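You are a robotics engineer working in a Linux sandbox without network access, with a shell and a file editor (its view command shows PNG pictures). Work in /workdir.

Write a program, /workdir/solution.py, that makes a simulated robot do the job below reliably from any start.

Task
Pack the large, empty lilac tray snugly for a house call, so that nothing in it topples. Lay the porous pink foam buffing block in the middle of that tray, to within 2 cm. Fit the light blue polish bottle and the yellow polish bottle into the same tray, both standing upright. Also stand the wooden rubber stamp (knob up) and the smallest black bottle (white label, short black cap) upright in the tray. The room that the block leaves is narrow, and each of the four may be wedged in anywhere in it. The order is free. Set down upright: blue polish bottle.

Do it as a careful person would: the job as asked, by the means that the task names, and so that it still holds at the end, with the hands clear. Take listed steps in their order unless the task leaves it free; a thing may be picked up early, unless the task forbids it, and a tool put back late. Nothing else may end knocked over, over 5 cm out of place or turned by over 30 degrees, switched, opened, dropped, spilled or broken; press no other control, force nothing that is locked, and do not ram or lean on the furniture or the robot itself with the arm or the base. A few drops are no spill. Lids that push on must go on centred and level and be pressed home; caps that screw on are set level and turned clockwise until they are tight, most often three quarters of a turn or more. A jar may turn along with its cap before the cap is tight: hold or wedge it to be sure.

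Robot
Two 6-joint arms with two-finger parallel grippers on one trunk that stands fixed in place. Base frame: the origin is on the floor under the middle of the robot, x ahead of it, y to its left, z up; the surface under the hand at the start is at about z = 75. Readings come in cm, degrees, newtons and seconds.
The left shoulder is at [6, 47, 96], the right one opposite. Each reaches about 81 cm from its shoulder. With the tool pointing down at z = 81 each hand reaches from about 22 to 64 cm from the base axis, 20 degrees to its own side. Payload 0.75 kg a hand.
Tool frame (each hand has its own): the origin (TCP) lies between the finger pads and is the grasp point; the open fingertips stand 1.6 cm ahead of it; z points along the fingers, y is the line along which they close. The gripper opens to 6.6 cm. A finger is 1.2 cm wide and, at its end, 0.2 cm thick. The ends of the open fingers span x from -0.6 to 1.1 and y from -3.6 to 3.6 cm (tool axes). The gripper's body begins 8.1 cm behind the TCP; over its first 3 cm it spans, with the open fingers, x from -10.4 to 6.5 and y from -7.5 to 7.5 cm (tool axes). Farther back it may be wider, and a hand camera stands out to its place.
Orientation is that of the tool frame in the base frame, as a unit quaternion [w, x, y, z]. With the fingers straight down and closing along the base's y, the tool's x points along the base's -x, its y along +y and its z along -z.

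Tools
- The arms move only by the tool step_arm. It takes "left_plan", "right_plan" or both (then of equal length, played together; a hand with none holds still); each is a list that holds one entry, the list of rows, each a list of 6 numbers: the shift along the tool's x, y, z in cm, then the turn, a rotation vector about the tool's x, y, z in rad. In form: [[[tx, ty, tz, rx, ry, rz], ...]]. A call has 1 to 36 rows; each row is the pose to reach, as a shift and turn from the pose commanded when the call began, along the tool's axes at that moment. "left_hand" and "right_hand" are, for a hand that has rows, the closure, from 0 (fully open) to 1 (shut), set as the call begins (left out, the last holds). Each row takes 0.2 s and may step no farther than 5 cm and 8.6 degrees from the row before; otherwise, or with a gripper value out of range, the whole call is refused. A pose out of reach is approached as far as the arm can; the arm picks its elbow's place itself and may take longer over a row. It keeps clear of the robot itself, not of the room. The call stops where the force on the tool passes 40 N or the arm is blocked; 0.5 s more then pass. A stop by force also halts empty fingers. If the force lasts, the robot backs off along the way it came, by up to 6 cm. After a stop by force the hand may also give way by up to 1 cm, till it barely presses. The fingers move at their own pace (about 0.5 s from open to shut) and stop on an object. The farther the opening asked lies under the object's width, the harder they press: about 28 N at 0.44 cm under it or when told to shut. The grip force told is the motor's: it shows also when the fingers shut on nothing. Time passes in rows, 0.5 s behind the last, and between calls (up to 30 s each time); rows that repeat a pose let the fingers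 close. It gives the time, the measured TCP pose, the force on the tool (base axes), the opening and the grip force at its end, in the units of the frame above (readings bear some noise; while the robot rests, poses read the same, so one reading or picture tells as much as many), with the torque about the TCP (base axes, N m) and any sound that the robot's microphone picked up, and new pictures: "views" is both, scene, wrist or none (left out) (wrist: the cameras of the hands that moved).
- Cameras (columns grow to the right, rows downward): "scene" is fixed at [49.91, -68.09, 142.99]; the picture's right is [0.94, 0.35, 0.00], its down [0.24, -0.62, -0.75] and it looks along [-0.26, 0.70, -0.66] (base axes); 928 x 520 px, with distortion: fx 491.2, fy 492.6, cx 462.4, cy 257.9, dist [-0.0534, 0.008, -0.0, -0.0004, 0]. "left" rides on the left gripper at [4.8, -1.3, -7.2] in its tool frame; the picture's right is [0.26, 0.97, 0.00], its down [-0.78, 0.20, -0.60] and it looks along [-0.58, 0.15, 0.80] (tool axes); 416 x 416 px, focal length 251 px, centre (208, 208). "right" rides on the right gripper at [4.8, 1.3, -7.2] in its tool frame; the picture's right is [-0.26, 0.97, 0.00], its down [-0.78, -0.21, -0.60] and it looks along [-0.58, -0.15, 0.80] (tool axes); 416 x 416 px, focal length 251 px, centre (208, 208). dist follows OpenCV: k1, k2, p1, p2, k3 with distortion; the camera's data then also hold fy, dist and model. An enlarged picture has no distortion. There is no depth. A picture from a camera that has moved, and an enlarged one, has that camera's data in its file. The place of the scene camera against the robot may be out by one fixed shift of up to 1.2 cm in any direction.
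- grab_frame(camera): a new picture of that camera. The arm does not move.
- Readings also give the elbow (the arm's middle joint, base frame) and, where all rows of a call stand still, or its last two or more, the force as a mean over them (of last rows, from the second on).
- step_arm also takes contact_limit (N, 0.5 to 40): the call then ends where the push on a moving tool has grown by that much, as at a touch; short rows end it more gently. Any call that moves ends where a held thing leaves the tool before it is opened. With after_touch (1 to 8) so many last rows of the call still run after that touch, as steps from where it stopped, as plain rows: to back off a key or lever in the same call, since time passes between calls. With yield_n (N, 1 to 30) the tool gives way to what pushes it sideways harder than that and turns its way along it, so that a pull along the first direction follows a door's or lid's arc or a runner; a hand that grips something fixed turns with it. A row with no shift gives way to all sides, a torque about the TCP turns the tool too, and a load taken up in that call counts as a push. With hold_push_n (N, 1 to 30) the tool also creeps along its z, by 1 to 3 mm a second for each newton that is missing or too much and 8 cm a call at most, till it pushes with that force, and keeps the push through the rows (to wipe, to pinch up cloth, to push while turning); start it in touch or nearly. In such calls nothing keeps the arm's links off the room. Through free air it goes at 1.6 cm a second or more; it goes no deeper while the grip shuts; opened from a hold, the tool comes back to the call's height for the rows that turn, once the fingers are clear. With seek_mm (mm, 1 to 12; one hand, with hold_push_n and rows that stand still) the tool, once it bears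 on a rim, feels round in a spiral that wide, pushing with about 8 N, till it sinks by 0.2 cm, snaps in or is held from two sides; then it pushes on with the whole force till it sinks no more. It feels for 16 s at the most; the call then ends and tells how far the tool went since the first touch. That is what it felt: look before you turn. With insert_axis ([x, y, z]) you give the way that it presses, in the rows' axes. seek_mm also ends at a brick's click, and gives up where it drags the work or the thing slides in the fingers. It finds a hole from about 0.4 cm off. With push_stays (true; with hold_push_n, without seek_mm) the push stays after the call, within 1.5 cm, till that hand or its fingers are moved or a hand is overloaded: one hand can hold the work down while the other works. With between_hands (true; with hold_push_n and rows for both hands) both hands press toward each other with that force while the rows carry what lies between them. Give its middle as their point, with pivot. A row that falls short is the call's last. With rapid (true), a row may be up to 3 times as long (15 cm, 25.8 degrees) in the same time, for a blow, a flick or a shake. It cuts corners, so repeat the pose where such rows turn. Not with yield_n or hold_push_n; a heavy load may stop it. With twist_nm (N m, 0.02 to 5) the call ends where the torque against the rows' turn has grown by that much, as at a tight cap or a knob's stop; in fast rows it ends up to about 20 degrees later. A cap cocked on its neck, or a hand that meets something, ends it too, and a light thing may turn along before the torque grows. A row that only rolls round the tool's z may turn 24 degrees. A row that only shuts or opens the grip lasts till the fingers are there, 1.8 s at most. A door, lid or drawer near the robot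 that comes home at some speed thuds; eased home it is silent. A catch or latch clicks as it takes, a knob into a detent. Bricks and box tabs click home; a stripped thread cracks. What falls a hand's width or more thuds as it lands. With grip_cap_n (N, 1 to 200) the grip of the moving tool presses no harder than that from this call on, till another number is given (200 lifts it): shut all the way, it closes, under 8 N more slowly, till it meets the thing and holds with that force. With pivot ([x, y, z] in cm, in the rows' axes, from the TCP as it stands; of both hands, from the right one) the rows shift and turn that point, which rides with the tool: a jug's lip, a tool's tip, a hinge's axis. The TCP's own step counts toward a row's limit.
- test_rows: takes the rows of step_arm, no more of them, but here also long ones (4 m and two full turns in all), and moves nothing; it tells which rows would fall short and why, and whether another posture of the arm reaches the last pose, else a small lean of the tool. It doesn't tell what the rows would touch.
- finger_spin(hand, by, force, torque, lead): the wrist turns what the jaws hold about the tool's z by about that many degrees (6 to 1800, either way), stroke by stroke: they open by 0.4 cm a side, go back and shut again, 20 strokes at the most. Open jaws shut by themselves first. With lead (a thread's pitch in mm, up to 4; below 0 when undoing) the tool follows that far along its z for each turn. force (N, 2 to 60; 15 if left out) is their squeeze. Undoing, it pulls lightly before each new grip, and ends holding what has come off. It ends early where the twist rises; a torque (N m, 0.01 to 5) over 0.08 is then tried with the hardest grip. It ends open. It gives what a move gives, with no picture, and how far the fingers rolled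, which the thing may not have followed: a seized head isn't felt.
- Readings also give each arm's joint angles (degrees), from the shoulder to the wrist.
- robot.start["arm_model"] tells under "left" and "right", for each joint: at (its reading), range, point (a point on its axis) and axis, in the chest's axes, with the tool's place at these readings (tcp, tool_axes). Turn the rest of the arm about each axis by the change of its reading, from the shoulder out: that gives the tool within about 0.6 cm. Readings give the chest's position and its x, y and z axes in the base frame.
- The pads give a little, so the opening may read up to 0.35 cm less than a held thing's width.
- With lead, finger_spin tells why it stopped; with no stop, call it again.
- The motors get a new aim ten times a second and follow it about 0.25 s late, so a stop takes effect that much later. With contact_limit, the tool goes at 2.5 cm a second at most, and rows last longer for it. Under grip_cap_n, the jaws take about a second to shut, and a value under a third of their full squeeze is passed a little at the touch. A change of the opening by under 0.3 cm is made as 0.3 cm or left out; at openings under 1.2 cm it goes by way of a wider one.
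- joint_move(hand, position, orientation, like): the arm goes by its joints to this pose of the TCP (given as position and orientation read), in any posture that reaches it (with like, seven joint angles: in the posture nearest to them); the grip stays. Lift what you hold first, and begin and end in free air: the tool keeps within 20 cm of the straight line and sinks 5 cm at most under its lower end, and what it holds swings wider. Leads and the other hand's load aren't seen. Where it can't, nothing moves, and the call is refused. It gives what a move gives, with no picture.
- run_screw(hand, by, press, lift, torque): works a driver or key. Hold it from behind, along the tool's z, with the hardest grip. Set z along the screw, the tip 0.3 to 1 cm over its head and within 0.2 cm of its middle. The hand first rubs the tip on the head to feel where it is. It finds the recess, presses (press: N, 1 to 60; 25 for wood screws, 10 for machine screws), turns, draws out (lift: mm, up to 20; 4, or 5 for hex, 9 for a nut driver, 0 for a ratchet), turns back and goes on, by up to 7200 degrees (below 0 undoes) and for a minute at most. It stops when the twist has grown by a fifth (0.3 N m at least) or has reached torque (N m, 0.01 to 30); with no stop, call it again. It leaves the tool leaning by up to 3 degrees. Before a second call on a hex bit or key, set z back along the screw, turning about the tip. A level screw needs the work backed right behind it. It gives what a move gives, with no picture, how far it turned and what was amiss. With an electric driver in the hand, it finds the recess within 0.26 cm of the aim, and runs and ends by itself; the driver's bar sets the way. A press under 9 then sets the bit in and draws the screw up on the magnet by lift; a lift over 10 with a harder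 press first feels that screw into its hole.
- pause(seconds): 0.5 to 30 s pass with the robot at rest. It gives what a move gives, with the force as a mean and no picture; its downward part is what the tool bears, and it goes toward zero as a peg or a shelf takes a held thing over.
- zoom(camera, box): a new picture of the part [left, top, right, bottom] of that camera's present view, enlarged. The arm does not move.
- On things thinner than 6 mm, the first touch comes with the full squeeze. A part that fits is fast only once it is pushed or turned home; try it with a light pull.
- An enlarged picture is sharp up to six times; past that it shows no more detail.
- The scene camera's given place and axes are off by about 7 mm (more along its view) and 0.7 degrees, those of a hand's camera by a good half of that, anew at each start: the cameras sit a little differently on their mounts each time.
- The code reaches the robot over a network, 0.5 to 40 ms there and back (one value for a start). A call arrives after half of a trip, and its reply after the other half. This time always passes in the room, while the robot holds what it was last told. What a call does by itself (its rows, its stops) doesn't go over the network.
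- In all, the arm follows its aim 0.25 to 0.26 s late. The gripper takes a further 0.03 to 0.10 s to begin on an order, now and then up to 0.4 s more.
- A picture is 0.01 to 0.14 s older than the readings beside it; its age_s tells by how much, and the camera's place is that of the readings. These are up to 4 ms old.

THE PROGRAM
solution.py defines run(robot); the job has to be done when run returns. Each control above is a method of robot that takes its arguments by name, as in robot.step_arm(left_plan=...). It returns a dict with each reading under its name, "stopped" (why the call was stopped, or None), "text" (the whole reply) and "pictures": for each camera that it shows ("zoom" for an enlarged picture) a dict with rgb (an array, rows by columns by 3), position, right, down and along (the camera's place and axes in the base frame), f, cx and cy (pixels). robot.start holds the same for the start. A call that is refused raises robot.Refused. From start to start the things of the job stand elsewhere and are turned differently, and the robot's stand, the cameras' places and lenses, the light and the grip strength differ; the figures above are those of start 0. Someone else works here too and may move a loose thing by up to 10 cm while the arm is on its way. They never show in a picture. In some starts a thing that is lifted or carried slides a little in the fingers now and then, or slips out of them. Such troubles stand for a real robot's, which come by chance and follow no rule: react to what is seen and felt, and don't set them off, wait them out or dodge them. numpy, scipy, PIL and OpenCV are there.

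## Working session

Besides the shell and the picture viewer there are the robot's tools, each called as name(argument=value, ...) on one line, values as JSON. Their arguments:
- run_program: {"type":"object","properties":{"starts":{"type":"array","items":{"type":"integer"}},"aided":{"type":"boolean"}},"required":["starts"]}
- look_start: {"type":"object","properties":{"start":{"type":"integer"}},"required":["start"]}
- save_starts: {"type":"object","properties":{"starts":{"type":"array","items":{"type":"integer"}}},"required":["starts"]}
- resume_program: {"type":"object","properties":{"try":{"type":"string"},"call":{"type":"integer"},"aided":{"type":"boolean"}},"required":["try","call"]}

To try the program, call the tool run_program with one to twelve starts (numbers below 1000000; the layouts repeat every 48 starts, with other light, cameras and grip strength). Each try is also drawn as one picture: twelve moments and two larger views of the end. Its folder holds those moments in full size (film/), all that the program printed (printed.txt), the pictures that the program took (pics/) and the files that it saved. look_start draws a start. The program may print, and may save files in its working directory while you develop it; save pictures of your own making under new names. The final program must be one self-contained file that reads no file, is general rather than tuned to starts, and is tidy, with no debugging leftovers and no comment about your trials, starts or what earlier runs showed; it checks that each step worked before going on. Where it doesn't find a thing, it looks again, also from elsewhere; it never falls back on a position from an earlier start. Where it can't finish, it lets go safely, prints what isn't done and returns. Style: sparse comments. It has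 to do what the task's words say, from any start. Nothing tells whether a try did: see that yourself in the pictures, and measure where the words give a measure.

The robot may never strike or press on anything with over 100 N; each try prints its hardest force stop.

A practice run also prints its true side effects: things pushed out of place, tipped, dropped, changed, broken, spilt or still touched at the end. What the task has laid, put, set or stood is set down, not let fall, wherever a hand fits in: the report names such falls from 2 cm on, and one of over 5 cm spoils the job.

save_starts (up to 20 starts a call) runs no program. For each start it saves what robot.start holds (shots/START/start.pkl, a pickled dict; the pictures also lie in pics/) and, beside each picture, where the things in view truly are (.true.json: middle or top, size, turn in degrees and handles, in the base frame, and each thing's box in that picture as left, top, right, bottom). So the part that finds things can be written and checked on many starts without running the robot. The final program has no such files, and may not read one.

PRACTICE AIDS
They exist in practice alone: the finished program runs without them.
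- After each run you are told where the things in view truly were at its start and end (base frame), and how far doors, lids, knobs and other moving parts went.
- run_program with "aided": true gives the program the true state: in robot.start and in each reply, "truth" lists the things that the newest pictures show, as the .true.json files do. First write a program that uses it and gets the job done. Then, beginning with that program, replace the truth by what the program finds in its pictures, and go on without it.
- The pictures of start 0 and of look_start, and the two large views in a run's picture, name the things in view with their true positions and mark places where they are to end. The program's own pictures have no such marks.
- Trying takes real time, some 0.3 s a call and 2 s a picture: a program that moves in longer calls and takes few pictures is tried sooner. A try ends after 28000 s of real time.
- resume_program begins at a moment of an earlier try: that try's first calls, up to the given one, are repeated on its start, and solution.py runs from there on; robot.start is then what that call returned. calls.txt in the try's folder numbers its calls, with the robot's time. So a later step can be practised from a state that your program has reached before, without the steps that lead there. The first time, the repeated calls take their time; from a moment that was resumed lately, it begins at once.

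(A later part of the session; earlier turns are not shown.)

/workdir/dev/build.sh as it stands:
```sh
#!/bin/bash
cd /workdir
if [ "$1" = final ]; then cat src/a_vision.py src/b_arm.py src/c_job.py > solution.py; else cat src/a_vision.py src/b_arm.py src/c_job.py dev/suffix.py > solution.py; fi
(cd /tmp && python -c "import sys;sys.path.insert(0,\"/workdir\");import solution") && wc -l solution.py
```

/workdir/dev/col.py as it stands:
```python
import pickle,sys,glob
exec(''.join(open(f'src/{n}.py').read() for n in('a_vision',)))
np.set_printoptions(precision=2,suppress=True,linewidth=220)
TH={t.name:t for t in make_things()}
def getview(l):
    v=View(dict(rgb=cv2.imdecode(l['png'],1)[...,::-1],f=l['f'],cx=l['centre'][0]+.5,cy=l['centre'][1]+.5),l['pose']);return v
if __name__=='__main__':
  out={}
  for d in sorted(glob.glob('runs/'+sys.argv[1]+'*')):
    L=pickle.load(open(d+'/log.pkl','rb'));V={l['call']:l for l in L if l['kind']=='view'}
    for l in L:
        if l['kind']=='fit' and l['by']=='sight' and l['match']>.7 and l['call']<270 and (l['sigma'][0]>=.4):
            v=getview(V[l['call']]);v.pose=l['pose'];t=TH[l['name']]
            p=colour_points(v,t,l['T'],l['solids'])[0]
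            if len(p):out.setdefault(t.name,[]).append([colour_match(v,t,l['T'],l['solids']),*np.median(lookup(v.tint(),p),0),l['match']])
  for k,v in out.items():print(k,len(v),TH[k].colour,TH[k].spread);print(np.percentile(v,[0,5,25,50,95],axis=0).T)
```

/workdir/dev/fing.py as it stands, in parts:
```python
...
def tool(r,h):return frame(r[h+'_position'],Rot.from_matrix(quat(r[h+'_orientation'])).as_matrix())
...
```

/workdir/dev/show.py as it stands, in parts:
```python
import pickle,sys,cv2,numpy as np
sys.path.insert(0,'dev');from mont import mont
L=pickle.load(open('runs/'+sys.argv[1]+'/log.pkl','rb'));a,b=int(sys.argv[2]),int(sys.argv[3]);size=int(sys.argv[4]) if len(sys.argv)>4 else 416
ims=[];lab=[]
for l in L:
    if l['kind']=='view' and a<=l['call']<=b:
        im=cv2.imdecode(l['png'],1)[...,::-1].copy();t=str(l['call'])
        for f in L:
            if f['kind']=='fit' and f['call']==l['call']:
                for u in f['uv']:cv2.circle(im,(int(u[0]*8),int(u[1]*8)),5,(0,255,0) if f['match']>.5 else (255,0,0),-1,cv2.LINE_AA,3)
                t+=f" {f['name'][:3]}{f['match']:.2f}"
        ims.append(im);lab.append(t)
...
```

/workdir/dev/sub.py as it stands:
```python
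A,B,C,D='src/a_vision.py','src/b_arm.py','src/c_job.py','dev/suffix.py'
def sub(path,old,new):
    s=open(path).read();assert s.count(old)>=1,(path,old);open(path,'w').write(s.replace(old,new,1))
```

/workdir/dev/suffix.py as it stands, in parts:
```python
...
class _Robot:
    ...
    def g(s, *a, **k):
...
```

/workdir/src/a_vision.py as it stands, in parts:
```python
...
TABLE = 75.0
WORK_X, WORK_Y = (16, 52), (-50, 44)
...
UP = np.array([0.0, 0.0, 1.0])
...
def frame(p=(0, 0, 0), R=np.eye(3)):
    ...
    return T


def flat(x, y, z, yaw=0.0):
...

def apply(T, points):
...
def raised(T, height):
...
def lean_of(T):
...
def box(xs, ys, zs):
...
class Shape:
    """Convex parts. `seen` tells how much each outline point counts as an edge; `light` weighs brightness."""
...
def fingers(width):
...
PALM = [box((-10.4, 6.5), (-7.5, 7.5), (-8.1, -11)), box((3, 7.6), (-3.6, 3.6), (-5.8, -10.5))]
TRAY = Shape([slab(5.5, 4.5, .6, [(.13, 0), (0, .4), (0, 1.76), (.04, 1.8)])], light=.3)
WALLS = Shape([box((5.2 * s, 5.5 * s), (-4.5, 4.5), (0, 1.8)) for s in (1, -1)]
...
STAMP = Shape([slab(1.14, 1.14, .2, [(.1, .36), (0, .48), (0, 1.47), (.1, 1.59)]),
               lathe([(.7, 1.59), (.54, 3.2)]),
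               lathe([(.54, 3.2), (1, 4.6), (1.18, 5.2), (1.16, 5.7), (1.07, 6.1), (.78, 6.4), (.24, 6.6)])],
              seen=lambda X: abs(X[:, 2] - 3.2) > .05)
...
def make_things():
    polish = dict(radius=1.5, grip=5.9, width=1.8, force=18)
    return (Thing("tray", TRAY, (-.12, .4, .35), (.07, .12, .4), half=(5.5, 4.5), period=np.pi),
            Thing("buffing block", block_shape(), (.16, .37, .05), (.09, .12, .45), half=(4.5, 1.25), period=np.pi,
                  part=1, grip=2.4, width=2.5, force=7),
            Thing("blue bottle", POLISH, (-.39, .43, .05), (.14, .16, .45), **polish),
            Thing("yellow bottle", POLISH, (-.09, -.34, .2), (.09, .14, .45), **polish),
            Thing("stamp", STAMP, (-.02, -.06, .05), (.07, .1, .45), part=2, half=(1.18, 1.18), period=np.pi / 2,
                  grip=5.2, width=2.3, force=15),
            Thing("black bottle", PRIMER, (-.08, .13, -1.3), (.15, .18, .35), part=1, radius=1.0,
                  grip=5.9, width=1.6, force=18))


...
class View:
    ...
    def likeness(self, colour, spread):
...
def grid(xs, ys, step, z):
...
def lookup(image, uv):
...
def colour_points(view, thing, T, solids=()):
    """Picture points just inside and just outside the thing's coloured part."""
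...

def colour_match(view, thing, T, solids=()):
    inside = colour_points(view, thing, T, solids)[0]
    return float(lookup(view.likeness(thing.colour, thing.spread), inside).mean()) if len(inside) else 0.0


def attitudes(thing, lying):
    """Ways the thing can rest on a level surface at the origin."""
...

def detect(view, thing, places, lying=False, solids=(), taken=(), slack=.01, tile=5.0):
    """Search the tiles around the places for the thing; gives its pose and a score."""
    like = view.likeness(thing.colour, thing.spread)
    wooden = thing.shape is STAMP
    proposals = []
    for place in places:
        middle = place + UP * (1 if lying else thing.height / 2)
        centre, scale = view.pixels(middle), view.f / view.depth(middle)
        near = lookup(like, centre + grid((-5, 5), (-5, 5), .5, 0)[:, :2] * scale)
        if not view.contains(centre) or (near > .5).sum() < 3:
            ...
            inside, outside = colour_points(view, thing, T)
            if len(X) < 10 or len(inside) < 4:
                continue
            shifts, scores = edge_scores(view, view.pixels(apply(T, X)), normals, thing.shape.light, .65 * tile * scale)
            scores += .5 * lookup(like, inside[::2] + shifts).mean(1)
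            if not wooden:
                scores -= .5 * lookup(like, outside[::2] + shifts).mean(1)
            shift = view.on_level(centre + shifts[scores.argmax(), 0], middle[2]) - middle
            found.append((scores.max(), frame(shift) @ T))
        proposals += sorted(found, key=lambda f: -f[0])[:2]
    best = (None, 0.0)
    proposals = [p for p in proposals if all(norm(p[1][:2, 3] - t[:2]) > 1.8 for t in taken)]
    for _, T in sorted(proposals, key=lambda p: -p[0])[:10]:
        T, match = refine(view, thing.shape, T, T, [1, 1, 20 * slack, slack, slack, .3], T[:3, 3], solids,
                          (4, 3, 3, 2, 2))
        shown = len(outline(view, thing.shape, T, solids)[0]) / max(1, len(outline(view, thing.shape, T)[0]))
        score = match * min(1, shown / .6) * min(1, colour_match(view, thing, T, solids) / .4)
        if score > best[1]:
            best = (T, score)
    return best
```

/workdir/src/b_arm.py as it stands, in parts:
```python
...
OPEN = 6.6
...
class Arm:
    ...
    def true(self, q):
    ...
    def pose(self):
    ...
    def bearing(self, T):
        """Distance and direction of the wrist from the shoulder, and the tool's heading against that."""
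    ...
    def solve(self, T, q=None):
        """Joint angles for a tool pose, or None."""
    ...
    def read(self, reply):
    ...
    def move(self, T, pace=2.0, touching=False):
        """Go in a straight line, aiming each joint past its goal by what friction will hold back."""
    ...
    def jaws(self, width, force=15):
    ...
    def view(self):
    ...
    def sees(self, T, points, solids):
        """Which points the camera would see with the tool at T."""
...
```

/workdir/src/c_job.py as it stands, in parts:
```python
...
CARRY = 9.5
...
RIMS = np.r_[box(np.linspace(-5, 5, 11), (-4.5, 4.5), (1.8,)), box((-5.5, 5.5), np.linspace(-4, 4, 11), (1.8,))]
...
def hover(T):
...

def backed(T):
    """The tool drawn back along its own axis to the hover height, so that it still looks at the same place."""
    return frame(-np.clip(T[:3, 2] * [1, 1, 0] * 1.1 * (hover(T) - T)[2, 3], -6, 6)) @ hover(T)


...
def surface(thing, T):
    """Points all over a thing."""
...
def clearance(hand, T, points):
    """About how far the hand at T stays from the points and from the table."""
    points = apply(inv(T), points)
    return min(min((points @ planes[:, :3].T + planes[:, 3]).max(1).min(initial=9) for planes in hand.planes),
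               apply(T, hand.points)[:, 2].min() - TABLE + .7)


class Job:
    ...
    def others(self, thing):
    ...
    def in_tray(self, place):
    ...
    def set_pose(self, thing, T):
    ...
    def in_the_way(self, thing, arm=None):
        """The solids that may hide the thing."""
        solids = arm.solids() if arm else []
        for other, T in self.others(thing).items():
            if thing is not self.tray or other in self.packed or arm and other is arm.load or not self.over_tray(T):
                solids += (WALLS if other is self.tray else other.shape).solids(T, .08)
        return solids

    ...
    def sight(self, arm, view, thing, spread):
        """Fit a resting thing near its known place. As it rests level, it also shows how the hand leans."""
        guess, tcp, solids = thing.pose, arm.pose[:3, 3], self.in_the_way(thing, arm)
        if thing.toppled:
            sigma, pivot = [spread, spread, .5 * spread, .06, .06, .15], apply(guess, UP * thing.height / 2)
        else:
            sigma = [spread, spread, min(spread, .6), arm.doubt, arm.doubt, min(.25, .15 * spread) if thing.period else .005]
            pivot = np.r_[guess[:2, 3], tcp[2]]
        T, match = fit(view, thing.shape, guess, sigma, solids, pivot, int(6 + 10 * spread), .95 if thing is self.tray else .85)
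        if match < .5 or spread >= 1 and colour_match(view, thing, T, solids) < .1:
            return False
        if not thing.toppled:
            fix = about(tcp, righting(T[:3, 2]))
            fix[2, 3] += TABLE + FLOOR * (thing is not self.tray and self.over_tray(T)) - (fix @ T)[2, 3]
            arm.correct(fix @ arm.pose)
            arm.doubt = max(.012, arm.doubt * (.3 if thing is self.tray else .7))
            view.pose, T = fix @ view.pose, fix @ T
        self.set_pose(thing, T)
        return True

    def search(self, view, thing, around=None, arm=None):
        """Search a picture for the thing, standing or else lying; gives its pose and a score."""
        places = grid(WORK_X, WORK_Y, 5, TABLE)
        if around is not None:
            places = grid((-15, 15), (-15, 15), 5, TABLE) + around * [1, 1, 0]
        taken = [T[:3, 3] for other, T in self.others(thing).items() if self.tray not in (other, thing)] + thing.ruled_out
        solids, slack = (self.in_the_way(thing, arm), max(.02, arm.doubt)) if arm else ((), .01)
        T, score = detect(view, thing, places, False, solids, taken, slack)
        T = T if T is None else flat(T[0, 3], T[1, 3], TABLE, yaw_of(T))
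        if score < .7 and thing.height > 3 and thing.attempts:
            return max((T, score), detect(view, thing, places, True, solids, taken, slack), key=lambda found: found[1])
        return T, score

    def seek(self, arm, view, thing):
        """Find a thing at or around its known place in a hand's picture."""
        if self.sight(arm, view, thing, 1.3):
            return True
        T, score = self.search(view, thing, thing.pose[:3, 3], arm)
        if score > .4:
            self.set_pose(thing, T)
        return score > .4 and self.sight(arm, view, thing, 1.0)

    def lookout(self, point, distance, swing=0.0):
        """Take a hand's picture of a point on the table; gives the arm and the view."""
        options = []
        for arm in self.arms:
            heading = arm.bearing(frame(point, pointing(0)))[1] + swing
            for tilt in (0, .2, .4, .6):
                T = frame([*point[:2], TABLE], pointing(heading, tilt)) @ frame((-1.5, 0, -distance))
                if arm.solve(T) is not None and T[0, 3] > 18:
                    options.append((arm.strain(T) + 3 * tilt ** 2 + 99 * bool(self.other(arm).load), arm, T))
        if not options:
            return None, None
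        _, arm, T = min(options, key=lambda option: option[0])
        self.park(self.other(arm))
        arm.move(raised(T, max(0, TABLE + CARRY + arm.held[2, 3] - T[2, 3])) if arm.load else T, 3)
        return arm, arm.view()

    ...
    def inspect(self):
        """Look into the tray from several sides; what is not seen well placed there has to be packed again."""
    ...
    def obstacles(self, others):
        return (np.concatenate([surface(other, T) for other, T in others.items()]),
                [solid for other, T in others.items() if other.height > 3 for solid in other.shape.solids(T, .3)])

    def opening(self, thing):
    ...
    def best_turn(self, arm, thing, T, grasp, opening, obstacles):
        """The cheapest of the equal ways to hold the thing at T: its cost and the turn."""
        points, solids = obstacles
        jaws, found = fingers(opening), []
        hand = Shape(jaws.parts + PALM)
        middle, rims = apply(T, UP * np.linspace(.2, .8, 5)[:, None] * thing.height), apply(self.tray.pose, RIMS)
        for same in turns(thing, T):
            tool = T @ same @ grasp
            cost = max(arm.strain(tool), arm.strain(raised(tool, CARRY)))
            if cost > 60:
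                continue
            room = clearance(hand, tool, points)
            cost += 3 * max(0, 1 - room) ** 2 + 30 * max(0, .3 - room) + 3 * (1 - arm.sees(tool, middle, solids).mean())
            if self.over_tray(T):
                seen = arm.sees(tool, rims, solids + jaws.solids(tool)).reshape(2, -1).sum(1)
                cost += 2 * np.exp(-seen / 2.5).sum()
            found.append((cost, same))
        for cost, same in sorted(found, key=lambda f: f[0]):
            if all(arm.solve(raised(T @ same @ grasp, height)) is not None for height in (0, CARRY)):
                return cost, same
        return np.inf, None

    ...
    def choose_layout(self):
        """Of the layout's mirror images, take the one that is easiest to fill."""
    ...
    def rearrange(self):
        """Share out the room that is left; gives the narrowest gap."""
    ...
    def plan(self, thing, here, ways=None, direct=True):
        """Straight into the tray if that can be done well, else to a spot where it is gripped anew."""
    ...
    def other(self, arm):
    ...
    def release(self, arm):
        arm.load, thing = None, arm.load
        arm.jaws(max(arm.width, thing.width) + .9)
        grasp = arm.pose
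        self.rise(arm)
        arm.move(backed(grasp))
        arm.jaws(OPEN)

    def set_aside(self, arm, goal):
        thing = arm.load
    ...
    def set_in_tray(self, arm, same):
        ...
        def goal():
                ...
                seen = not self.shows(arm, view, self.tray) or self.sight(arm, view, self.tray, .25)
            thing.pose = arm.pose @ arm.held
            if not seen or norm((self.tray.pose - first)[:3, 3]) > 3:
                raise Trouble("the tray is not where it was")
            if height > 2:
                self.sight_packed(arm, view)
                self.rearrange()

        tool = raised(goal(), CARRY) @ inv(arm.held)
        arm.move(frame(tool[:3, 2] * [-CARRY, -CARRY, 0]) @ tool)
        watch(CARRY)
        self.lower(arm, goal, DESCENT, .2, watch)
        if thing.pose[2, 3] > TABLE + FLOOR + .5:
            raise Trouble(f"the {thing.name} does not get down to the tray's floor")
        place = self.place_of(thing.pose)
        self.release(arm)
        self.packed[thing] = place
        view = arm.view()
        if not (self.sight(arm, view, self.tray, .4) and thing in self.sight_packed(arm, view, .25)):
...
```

View /tmp/a.png

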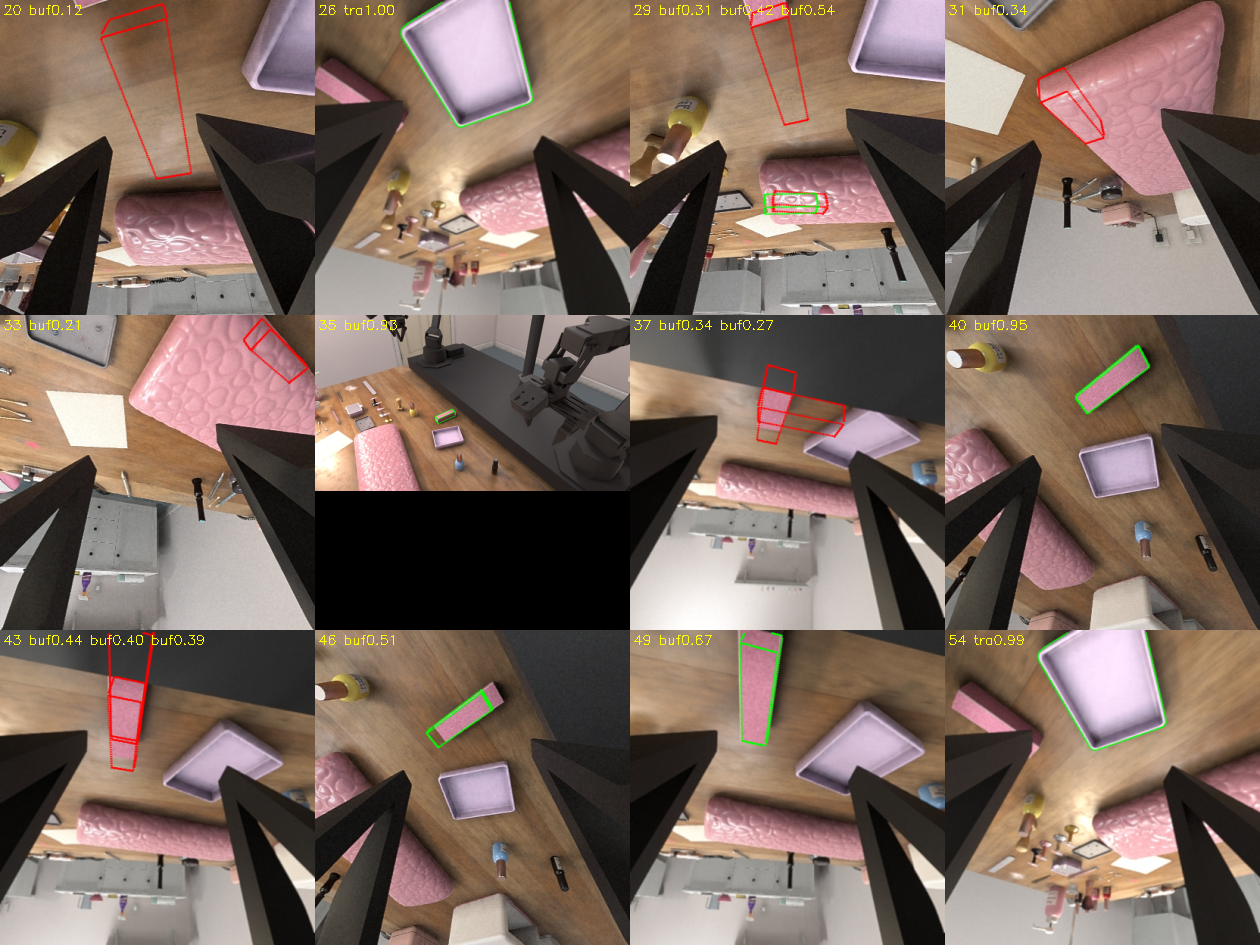

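```bash
cd /workdir && cat > dev/plat.py <<'E'
import sys;sys.argv=['','x'];exec(open('dev/col.py').read().split("if __name__")[0])
L=pickle.load(open('runs/012_start5/log.pkl','rb'));V={l['call']:l for l in L if l['kind']=='view'}
ims=[]
for c in (37,43,49,40,46):
    v=getview(V[c]);g=v.soft.max(2)<75
    pts=[]
    if c<50 and c in(37,43,49):
        for x in range(20,400,10):
            col=g[:,x]
            if col[2] and not col[:200].all():pts.append((x,np.argmin(col[2:])+2))
    else:
        for y in range(10,130,6):
            row=g[y,::-1]
            if row[2] and not row[:250].all():pts.append((415-np.argmin(row[2:])-2,y))
    pts=np.array(pts,float)
    if len(pts)==0:continue
    rays=np.c_[(pts-v.centre)/v.f,np.ones(len(pts))]@v.pose[:3,:3].T
    print(c,v.pose[:3,3],len(pts),np.percentile(rays[:,0]/-rays[:,2],[10,50,90]))
E
python dev/plat.py; python -c "
import pickle
for n in (0,3,5,9):
    s=pickle.load(open(f'/workdir/shots/{n}/start.pkl','rb'));print(n,s['chest position'],s['arm_model']['left']['point'][:3],s['pictures']['scene']['position'])"; python dev/show.py 012_start5 35 35 1200
```

```text
37 [11.79 -8.73 89.63] 32 [0.93 1.04 1.08]
43 [13.82 -6.49 90.55] 32 [0.58 0.59 0.61]
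49 [15.7  -6.47 90.9 ] 15 [0.3  0.3  0.38]
40 [ 22.03  -9.7  102.25] 20 [-0.18 -0.17 -0.15]
46 [ 19.7  -10.58 102.47] 20 [-0.1  -0.09 -0.08]
0 [-0.01, 0.01, 95.98] [[6.0, 47.0, -4.81], [6.0, 47.0, 0.0], [6.0, 47.0, 0.0]] [ 49.91 -68.09 142.99]
3 [-0.02, -0.01, 96.0] [[6.0, 47.0, -4.8], [6.0, 47.0, 0.0], [6.0, 47.0, 0.0]] [ -4.4  -34.2  158.82]
5 [-0.0, 0.01, 96.01] [[6.0, 47.0, -4.8], [6.0, 47.0, 0.0], [6.0, 47.0, 0.0]] [ 59.2   54.56 136.  ]
9 [0.02, 0.0, 95.98] [[6.0, 47.0, -4.8], [6.0, 47.0, 0.0], [6.0, 47.0, 0.0]] [ 72.08  63.03 176.98]
```

View /tmp/a.png

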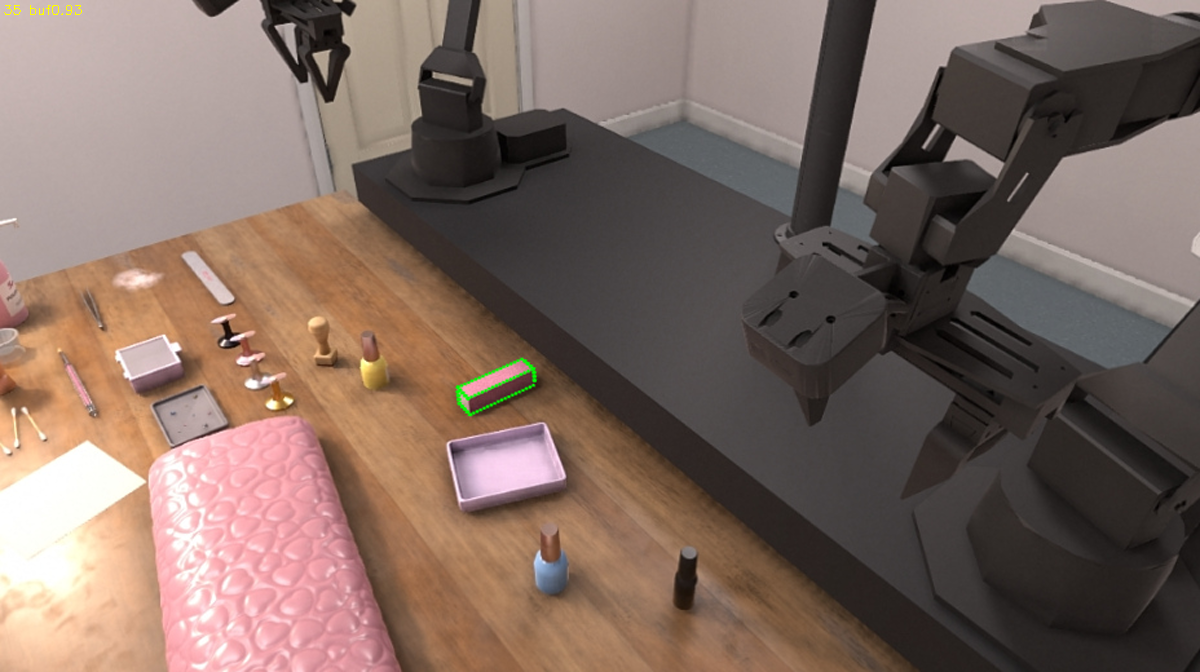

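```bash
cd /workdir && python - <<'E'
exec(open('dev/sub.py').read())
sub(A,"TRAY = Shape(","DECK = Shape([box((-40, 18), (-62, 62), (78, 84))])\nTRAY = Shape(")
sub(A,"(-.12, .4, .35), (.07, .12, .4)","(-.1, .38, .05), (.07, .12, .6)")
sub(A,'''def colour_match(view, thing, T, solids=()):
    inside = colour_points(view, thing, T, solids)[0]
    return float(lookup(view.likeness(thing.colour, thing.spread), inside).mean()) if len(inside) else 0.0
''','''def colour_match(view, thing, T, solids=()):
    """How much the outline has the thing's colour inside and, unless that is the table's too, not outside."""
    like = view.likeness(thing.colour, thing.spread)
    inside, outside = (lookup(like, uv).sum() / max(1, len(uv)) for uv in colour_points(view, thing, T, solids))
    return float(max(0, inside - outside * (thing.shape is not STAMP)))
''')
sub(A,'''taken=(), slack=.01, tile=5.0):
    """Search the tiles around the places for the thing; gives its pose and a score."""''','''unlikely=(), slack=.01, tile=5.0):
    """Search the tiles around the places for the thing; gives its pose and a score."""
    def credit(T):
        return .6 ** sum(norm(T[:2, 3] - p[:2]) < 2.2 for p in unlikely)
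''')
sub(A,"found.append((scores.max(), frame(shift) @ T))","found.append((scores.max() * credit(frame(shift) @ T) ** .5, frame(shift) @ T))")
sub(A,"""    proposals = [p for p in proposals if all(norm(p[1][:2, 3] - t[:2]) > 1.8 for t in taken)]
""","")
sub(A,"score = match * min(1, shown / .6) * min(1, colour_match(view, thing, T, solids) / .4)","score = match * credit(T) * min(1, shown / .6) * min(1, colour_match(view, thing, T, solids) / .3)")
sub(C,"solids = arm.solids() if arm else []","solids = DECK.planes + (arm.solids() if arm else [])")
sub(C,'''        taken = [T[:3, 3] for other, T in self.others(thing).items() if self.tray not in (other, thing)] + thing.ruled_out
        solids, slack = (self.in_the_way(thing, arm), max(.02, arm.doubt)) if arm else ((), .01)
        T, score = detect(view, thing, places, False, solids, taken, slack)
''','''        unlikely = [T[:3, 3] for other, T in self.others(thing).items() if self.tray not in (other, thing)] + thing.missed_at
        solids, slack = (self.in_the_way(thing, arm), max(.02, arm.doubt)) if arm else (DECK.planes, .01)
        T, score = detect(view, thing, places, False, solids, unlikely, slack)
''')
sub(C,"places, True, solids, taken, slack)","places, True, solids, unlikely, slack)")
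sub(C,"grid((-15, 15), (-15, 15), 5, TABLE) + around","grid((-10, 10), (-10, 10), 5, TABLE) + around")
for p in (A,C):
    s=open(p).read().replace('ruled_out','missed_at');open(p,'w').write(s)
sub(C,"if match < .5 or spread >= 1 and colour_match(view, thing, T, solids) < .1:","if match < .55 or spread >= 1 and colour_match(view, thing, T, solids) < .06:")
sub(C,"""        if score > .4:
            self.set_pose(thing, T)
        return score > .4 and""","""        if score > .5:
            self.set_pose(thing, T)
        return score > .5 and""")
sub(C,"""frame((-1.5, 0, -distance))
                if arm.solve(T) is not None and T[0, 3] > 18:""","""frame((2, 0, -distance))
                if arm.solve(T) is not None and arm.sees(T, np.array([point - [2, 0, 0]]), DECK.planes)[0]:""")
sub(C,'''def backed(T):
    """The tool drawn back along its own axis to the hover height, so that it still looks at the same place."""
    return frame(-np.clip(T[:3, 2] * [1, 1, 0] * 1.1 * (hover(T) - T)[2, 3], -6, 6)) @ hover(T)
''','''def backed(T, height=None):
    """The tool drawn up and back along its axis, so that it still looks at the same place, but not over the deck."""
    height = (hover(T) - T)[2, 3] if height is None else height
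    back = -np.clip(T[:3, 2] * [1, 1, 0] * 1.1 * height, -6, 6)
    back[0] = max(back[0], min(0, DECK.points[:, 0].max() - apply(T, PALM[1].mean(0))[0]))
    return frame(back) @ raised(T, height)
''')
sub(C,'''    """About how far the hand at T stays from the points and from the table."""
    points = apply(inv(T), points)
    return min(min((points @ planes[:, :3].T + planes[:, 3]).max(1).min(initial=9) for planes in hand.planes),
               apply(T, hand.points)[:, 2].min() - TABLE + .7)
''','''    """About how far the hand at T stays from the points, the deck and the table."""
    def distance(shape, points):
        return min((points @ planes[:, :3].T + planes[:, 3]).max(1).min() for planes in shape.planes)

    tips = apply(T, hand.points)
    return min(distance(hand, apply(inv(T), points)), distance(DECK, tips), tips[:, 2].min() - TABLE + .7)
''')
sub(C,'''        return (np.concatenate([surface(other, T) for other, T in others.items()]),
                [solid for other, T in others.items() if other.height > 3 for solid in other.shape.solids(T, .3)])
''','''        brink = box(DECK.points[-1:, 0], np.arange(*WORK_Y), DECK.points[-1:, 2])
        return (np.concatenate([brink] + [surface(other, T) for other, T in others.items()]),
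                sum((other.shape.solids(T, .3) for other, T in others.items() if other.height > 3), DECK.planes))
''')
sub(C,'''        middle, rims = apply(T, UP * np.linspace(.2, .8, 5)[:, None] * thing.height), apply(self.tray.pose, RIMS)''',
'''        along = np.linspace(-1, 1, 5)[:, None]
        middle = apply(T, UP * thing.height / 2 + along * ([4, 0, 0] if thing is self.block else UP * .3 * thing.height))
        rims = apply(self.tray.pose, RIMS)''')
sub(C,'''        tool = raised(goal(), CARRY) @ inv(arm.held)
        arm.move(frame(tool[:3, 2] * [-CARRY, -CARRY, 0]) @ tool)
''','''        arm.move(backed(goal() @ inv(arm.held), CARRY))
''')
sub(C,'''                arm.jaws(OPEN)
        self.inspect()''','''                arm.jaws(OPEN)
        if self.packed:
            self.inspect()''')
E
dev/build.sh; cat dev/dettest.py; cat dev/plantest.py
```

```text
1308 solution.py
import sys,pickle,json,time;sys.path.insert(0,'src');sys.path.insert(0,'dev')
from a_vision import *
from base import quat
np.set_printoptions(precision=2,suppress=True,linewidth=200)
NM=['swab tray','buffing block','sky polish bottle','lemon polish bottle','rubber stamp','primer bottle']
def truth(s):
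    o={}
    for t in json.load(open(f'shots/{s}/pics/000_scene.true.json'))['things']:
        if t['name'] in NM:o[t['name']]=(np.array(t.get('centre',t.get('top'))[:2]),t['yaw'])
    return o
if __name__=='__main__':
  for s in range(32):
    d=pickle.load(open(f'shots/{s}/start.pkl','rb'));v=View(d['pictures']['scene']);tr=truth(s);t0=time.time();o=f'{s:2d}'
    for th,n in zip(make_things(),NM):
        T,sc=detect(v,th,grid(WORK_X,WORK_Y,5,TABLE))
        e=norm(T[:2,3]-tr[n][0]) if T is not None else 99
        o+=f' |{sc:.2f} {e:4.1f}'+('!' if e>2.5 else ' ')
    for h in('left','right'):
        tool=frame(d[h+'_position'],Rotation.from_matrix(quat(d[h+'_orientation'])).as_matrix());p=d['pictures'][h]
        T,q=fit(View(p,inv(tool)@camera_pose(p)),finger_tips(d[h+'_width']),np.eye(4),[.4,.4,.45,.006,.006,.006],tries=30,enough=.9)
        o+=f' {T[:3,3]} {q:.2f}'
    print(o,round(time.time()-t0,1))
import sys,pickle,json,time;sys.path.insert(0,'.');sys.path.insert(0,'dev')
src=''.join(open(f'src/{n}.py').read() for n in('a_vision','b_arm','c_job'));exec(src)
np.set_printoptions(precision=1,suppress=True,linewidth=200)
NM=['swab tray','buffing block','sky polish bottle','lemon polish bottle','rubber stamp','primer bottle']
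class R: pass
for s in map(int,sys.argv[1:]):
    r=R();r.start=pickle.load(open(f'shots/{s}/start.pkl','rb'));j=Job(r);j.overview=View(r.start['pictures']['scene'])
    tr={t['name']:t for t in json.load(open(f'shots/{s}/pics/000_scene.true.json'))['things'] if t['name'] in NM}
    for th,n in zip((j.tray,*j.items),NM):th.pose=flat(*tr[n].get('centre',tr[n].get('top'))[:2],75,np.radians(tr[n]['yaw']))
    t0=time.time();j.choose_layout();o=f'{s:2d} {j.tray.pose[:2,3]} {time.time()-t0:.0f}s'
    for th in j.slots:
        j.rearrange()
        for k in range(3):
            try:arm,g,a,b,spot=j.plan(th)[:5]
            except Trouble as e:o+=' | FAIL';break
            goal=j.in_tray(j.slots[th]) if spot is None else spot
            pts=np.concatenate([surface(x,x.pose) for x in(j.tray,*j.items) if x is not th])
            c=[clearance(fingers(th.width+w).planes+PALM.planes,T@g,pts) for T,w in((th.pose@a,SPARE),(goal@b,.9))]
            o+=f" |{th.name[:3]} {arm.side[0]}{'' if spot is None else spot[:2,3].astype(int)} t{np.degrees(np.pi-lean_of(g)):.0f} r{max(arm.bearing(th.pose@a@g)[0],arm.bearing(goal@b@g)[0]):.0f} c{min(c):.1f}"
            th.pose=goal@b
            if spot is None:j.packed[th]=j.slots[th];break
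    print(o,f'{time.time()-t0:.0f}s',flush=True)
```

```bash
cd /workdir && cat > dev/plantest.py <<'E'
import sys,pickle,json,time;sys.path.insert(0,'.');sys.path.insert(0,'dev')
src=''.join(open(f'src/{n}.py').read() for n in('a_vision','b_arm','c_job'));exec(src)
np.set_printoptions(precision=1,suppress=True,linewidth=200)
NM=['swab tray','buffing block','sky polish bottle','lemon polish bottle','rubber stamp','primer bottle']
class R: pass
for s in map(int,sys.argv[1:]):
    r=R();r.start=pickle.load(open(f'shots/{s}/start.pkl','rb'));j=Job(r)
    tr={t['name']:t for t in json.load(open(f'shots/{s}/pics/000_scene.true.json'))['things'] if t['name'] in NM}
    for th,n in zip((j.tray,*j.items),NM):th.pose=flat(*tr[n].get('centre',tr[n].get('top'))[:2],75,np.radians(tr[n]['yaw']))
    j.ground = [T[:2, 3] for T in j.others(None).values()] + list(apply(j.tray.pose, box((-3, 3), (-2, 2), (0,)))[:, :2])
    t0=time.time();j.choose_layout();o=f'{s:2d} {j.tray.pose[:2,3]}'
    for th in j.slots:
        j.rearrange()
        for k in range(3):
            th.attempts+=1
            try:arm,g,a,b,spot=j.plan(th,th.pose)
            except Trouble as e:o+=' | FAIL';break
            goal=j.in_tray(j.slots[th]) if spot is None else spot
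            pts=j.obstacles(j.others(th))[0]
            c=[clearance(Shape(fingers(w).parts+PALM),T@g,pts) for T,w in((th.pose@a,j.opening(th)),(goal@b,th.width+.9))]
            o+=f" |{th.name[:3]} {arm.side[0]}{'' if spot is None else '*'} t{np.degrees(np.pi-lean_of(g)):.0f} r{max(arm.bearing(th.pose@a@g)[0],arm.bearing(goal@b@g)[0]):.0f} c{min(c):.1f}"
            th.pose=goal@b
            if spot is None:j.packed[th]=j.slots[th];break
    print(o,f'{time.time()-t0:.0f}s',flush=True)
E
sed -i 's/^    for h in(.left.,.right.):/    for h in():/' dev/dettest.py
export OMP_NUM_THREADS=1 OPENBLAS_NUM_THREADS=1; (python dev/dettest.py > /tmp/det.txt 2>&1 &) ; timeout 560 python dev/plantest.py $(seq 0 31); cat /tmp/det.txt
```

```text
 0 [29.3 10.2] |buf r t22 r54 c0.4 |blu l t0 r45 c1.2 |yel r* t12 r47 c2.1 |yel l t12 r51 c0.9 |sta r* t12 r47 c1.9 |sta l t12 r51 c0.9 |bla l t0 r47 c1.8 7s
 1 [43.3 11.1] |buf l t12 r52 c1.1 |blu l t12 r47 c2.3 |yel r* t12 r51 c3.5 |yel l t12 r50 c1.5 |sta r* t22 r49 c4.2 |sta l t12 r49 c1.0 |bla l t12 r47 c1.4 6s
 2 [38.5  9.9] |buf l t0 r55 c1.2 |blu l t0 r48 c2.6 |yel r* t12 r50 c2.1 |yel l t12 r49 c1.2 |sta r* t12 r50 c1.7 |sta l t12 r49 c1.0 |bla l t0 r49 c1.6 6s
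 3 [33.8 11.6] |buf r* t12 r50 c1.4 |buf l t22 r52 c1.2 |blu l t0 r49 c2.3 |yel r* t12 r50 c3.0 |yel l t12 r49 c1.2 |sta r* t12 r50 c1.6 |sta l t12 r50 c1.0 |bla l t0 r41 c1.7 7s
 4 [34.8  6. ] |buf r t32 r53 c1.2 |blu l t0 r48 c2.9 |yel r* t12 r48 c3.5 |yel l t22 r51 c1.0 |sta r t22 r52 c0.9 |bla l t12 r49 c1.4 5s
 5 [30.8  3.9] |buf r t12 r55 c0.4 |blu l t0 r49 c2.6 |yel r t32 r51 c0.7 |sta r t22 r54 c0.3 |bla l t0 r49 c1.0 7s
 6 [35.5  0.7] |buf r t22 r50 c1.2 |blu l t12 r49 c2.5 |yel r t22 r55 c0.8 |sta r t12 r50 c0.9 |bla l t22 r51 c1.0 5s
 7 [32.   2.7] |buf r t22 r49 c1.0 |blu l t0 r50 c2.6 |yel r t12 r49 c1.6 |sta r t22 r52 c0.4 |bla l t12 r48 c1.5 7s
 8 [26.1 -8.2] |buf r t0 r44 c0.7 |blu l t22 r53 c0.5 |yel r t0 r48 c1.0 |sta r t0 r42 c0.7 |bla l* t12 r50 c2.0 |bla r t22 r49 c1.3 5s
 9 [31.2  7.3] |buf r t32 r53 c1.0 |blu l t0 r46 c2.2 |yel r t22 r49 c1.0 |sta r* t12 r47 c2.4 |sta l t22 r52 c0.9 |bla l t0 r45 c1.8 6s
10 [36.7  9.6] |buf r* t32 r56 c-0.1 |buf l t22 r53 c1.2 |blu l t0 r47 c2.6 |yel r* t12 r49 c3.1 |yel l t12 r50 c1.2 |sta r* t12 r50 c1.5 |sta l t12 r50 c0.9 |bla l t0 r48 c1.5 7s
11 [27.4 -0.4] |buf r t12 r49 c1.1 |blu l t12 r50 c1.4 |yel r t0 r53 c0.8 |sta r t12 r46 c0.7 |bla l t22 r49 c1.1 5s
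12 [32.9 -7. ] |buf r t0 r49 c1.2 |blu l t32 r52 c1.8 |yel r t0 r48 c0.9 |sta r t12 r45 c0.3 |bla l t22 r49 c1.0 7s
13 [44.   6.1] |buf r* t12 r50 c1.4 |buf l t22 r50 c0.7 |blu l t12 r51 c2.1 |yel r t32 r52 c1.1 |sta r* t12 r49 c2.4 |sta l t12 r50 c0.9 |bla l t22 r48 c1.0 6s
14 [34.1 11.7] |buf r t32 r57 c1.0 |blu l t0 r49 c2.6 |yel r t32 r51 c1.1 |sta r* t12 r51 c3.5 |sta l t12 r52 c0.9 |bla l t0 r45 c1.8 6s
15 [33.6  2. ] |buf r t12 r52 c1.0 |blu l t12 r47 c2.4 |yel r t12 r49 c1.5 |sta r t22 r53 c0.4 |bla l t12 r50 c1.4 4s
16 [30.6 -5.6] |buf r t22 r41 c0.6 |blu l t22 r49 c1.3 |yel r t12 r49 c1.2 |sta r t0 r46 c0.9 |bla l t32 r53 c0.5 5s
17 [38.8 -4.2] |buf r t12 r52 c1.1 |blu l t32 r50 c1.8 |yel r t12 r51 c1.2 |sta r t0 r50 c1.0 |bla l* t0 r49 c3.8 |bla r t22 r51 c1.0 5s
18 [45.5  3.9] |buf r* t12 r52 c1.4 |buf l t32 r51 c1.2 |blu l t22 r50 c2.3 |yel r t32 r50 c1.1 |sta r* t12 r51 c2.5 |sta l t22 r49 c0.8 |bla l t22 r51 c1.0 7s
19 [32.7 13.8] |buf r* t12 r52 c1.4 |buf l t22 r52 c1.2 |blu l t0 r46 c2.5 |yel r* t12 r51 c3.5 |yel l t12 r49 c1.5 |sta r* t12 r51 c3.4 |sta l t12 r50 c0.9 |bla l t0 r43 c1.5 7s
20 [26.1  5.6] |buf r t0 r56 c0.5 |blu l t0 r49 c1.5 |yel r t12 r51 c1.3 |sta r* t12 r48 c1.0 |sta l t12 r52 c1.0 |bla l t0 r43 c1.0 7s
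21 [36.3  5. ] |buf r t22 r53 c1.0 |blu l t0 r50 c2.9 |yel r t22 r50 c1.5 |sta r* t0 r49 c4.3 |sta l t22 r53 c0.8 |bla l t12 r50 c1.4 6s
22 [36.8 -2.8] |buf r t12 r50 c1.1 |blu l t32 r50 c1.8 |yel r t22 r50 c0.8 |sta r t0 r50 c0.6 |bla l t22 r49 c2.2 4s
23 [40.5  7.7] |buf l t32 r54 c1.2 |blu l t0 r51 c2.9 |yel r t32 r51 c1.4 |sta r* t12 r51 c3.5 |sta l t22 r49 c0.8 |bla l t12 r50 c1.4 6s
24 [27.8 -3.6] |buf r t0 r50 c1.2 |blu l t22 r51 c0.9 |yel r t0 r51 c0.8 |sta r t12 r43 c0.6 |bla l t22 r52 c1.1 4s
25 [ 36.  -11.8] |buf r t0 r47 c1.2 |blu l* t12 r50 c1.2 |blu r t0 r51 c1.1 |yel r t0 r47 c0.9 |sta r t0 r43 c0.9 |bla l t32 r51 c1.3 4s
26 [43.3 -0.4] |buf r t32 r54 c0.9 |blu l t32 r52 c1.8 |yel r t22 r53 c0.3 |sta r t22 r50 c0.8 |bla l t22 r49 c1.9 5s
27 [27.4 -0.3] |buf r t12 r49 c1.1 |blu l t12 r49 c1.3 |yel r t12 r52 c0.6 |sta r t12 r46 c0.5 |bla l t22 r49 c1.1 4s
28 [30.2  3.3] |buf r t22 r49 c1.0 |blu l t0 r49 c1.5 |yel r t12 r49 c1.1 |sta r t22 r52 c0.4 |bla l t0 r50 c1.8 3s
29 [27.2 -6.2] |buf r t0 r47 c0.7 |blu l t32 r50 c1.2 |yel r t0 r48 c1.0 |sta r t0 r42 c1.1 |bla l t12 r53 c1.4 3s
30 [30.7 -3.8] |buf r t0 r51 c0.1 |blu l t22 r51 c2.1 |yel r t0 r50 c0.9 |sta r t0 r46 c1.0 |bla l t12 r49 c1.0 4s
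31 [39.8  1.4] |buf r t32 r56 c1.2 |blu l t12 r51 c2.3 |yel r t32 r56 c0.3 |sta r t32 r51 c0.5 |bla l t22 r50 c1.1 6s
```

```bash
sleep 45; cat /tmp/det.txt
```

```text
(no output)
```

```bash
sleep 120; cat /tmp/det.txt; ps aux | grep dettest | head -3
```

```text
agent     3166  0.0  0.0   4320  2636 ?        S    03:31   0:00 grep dettest
```

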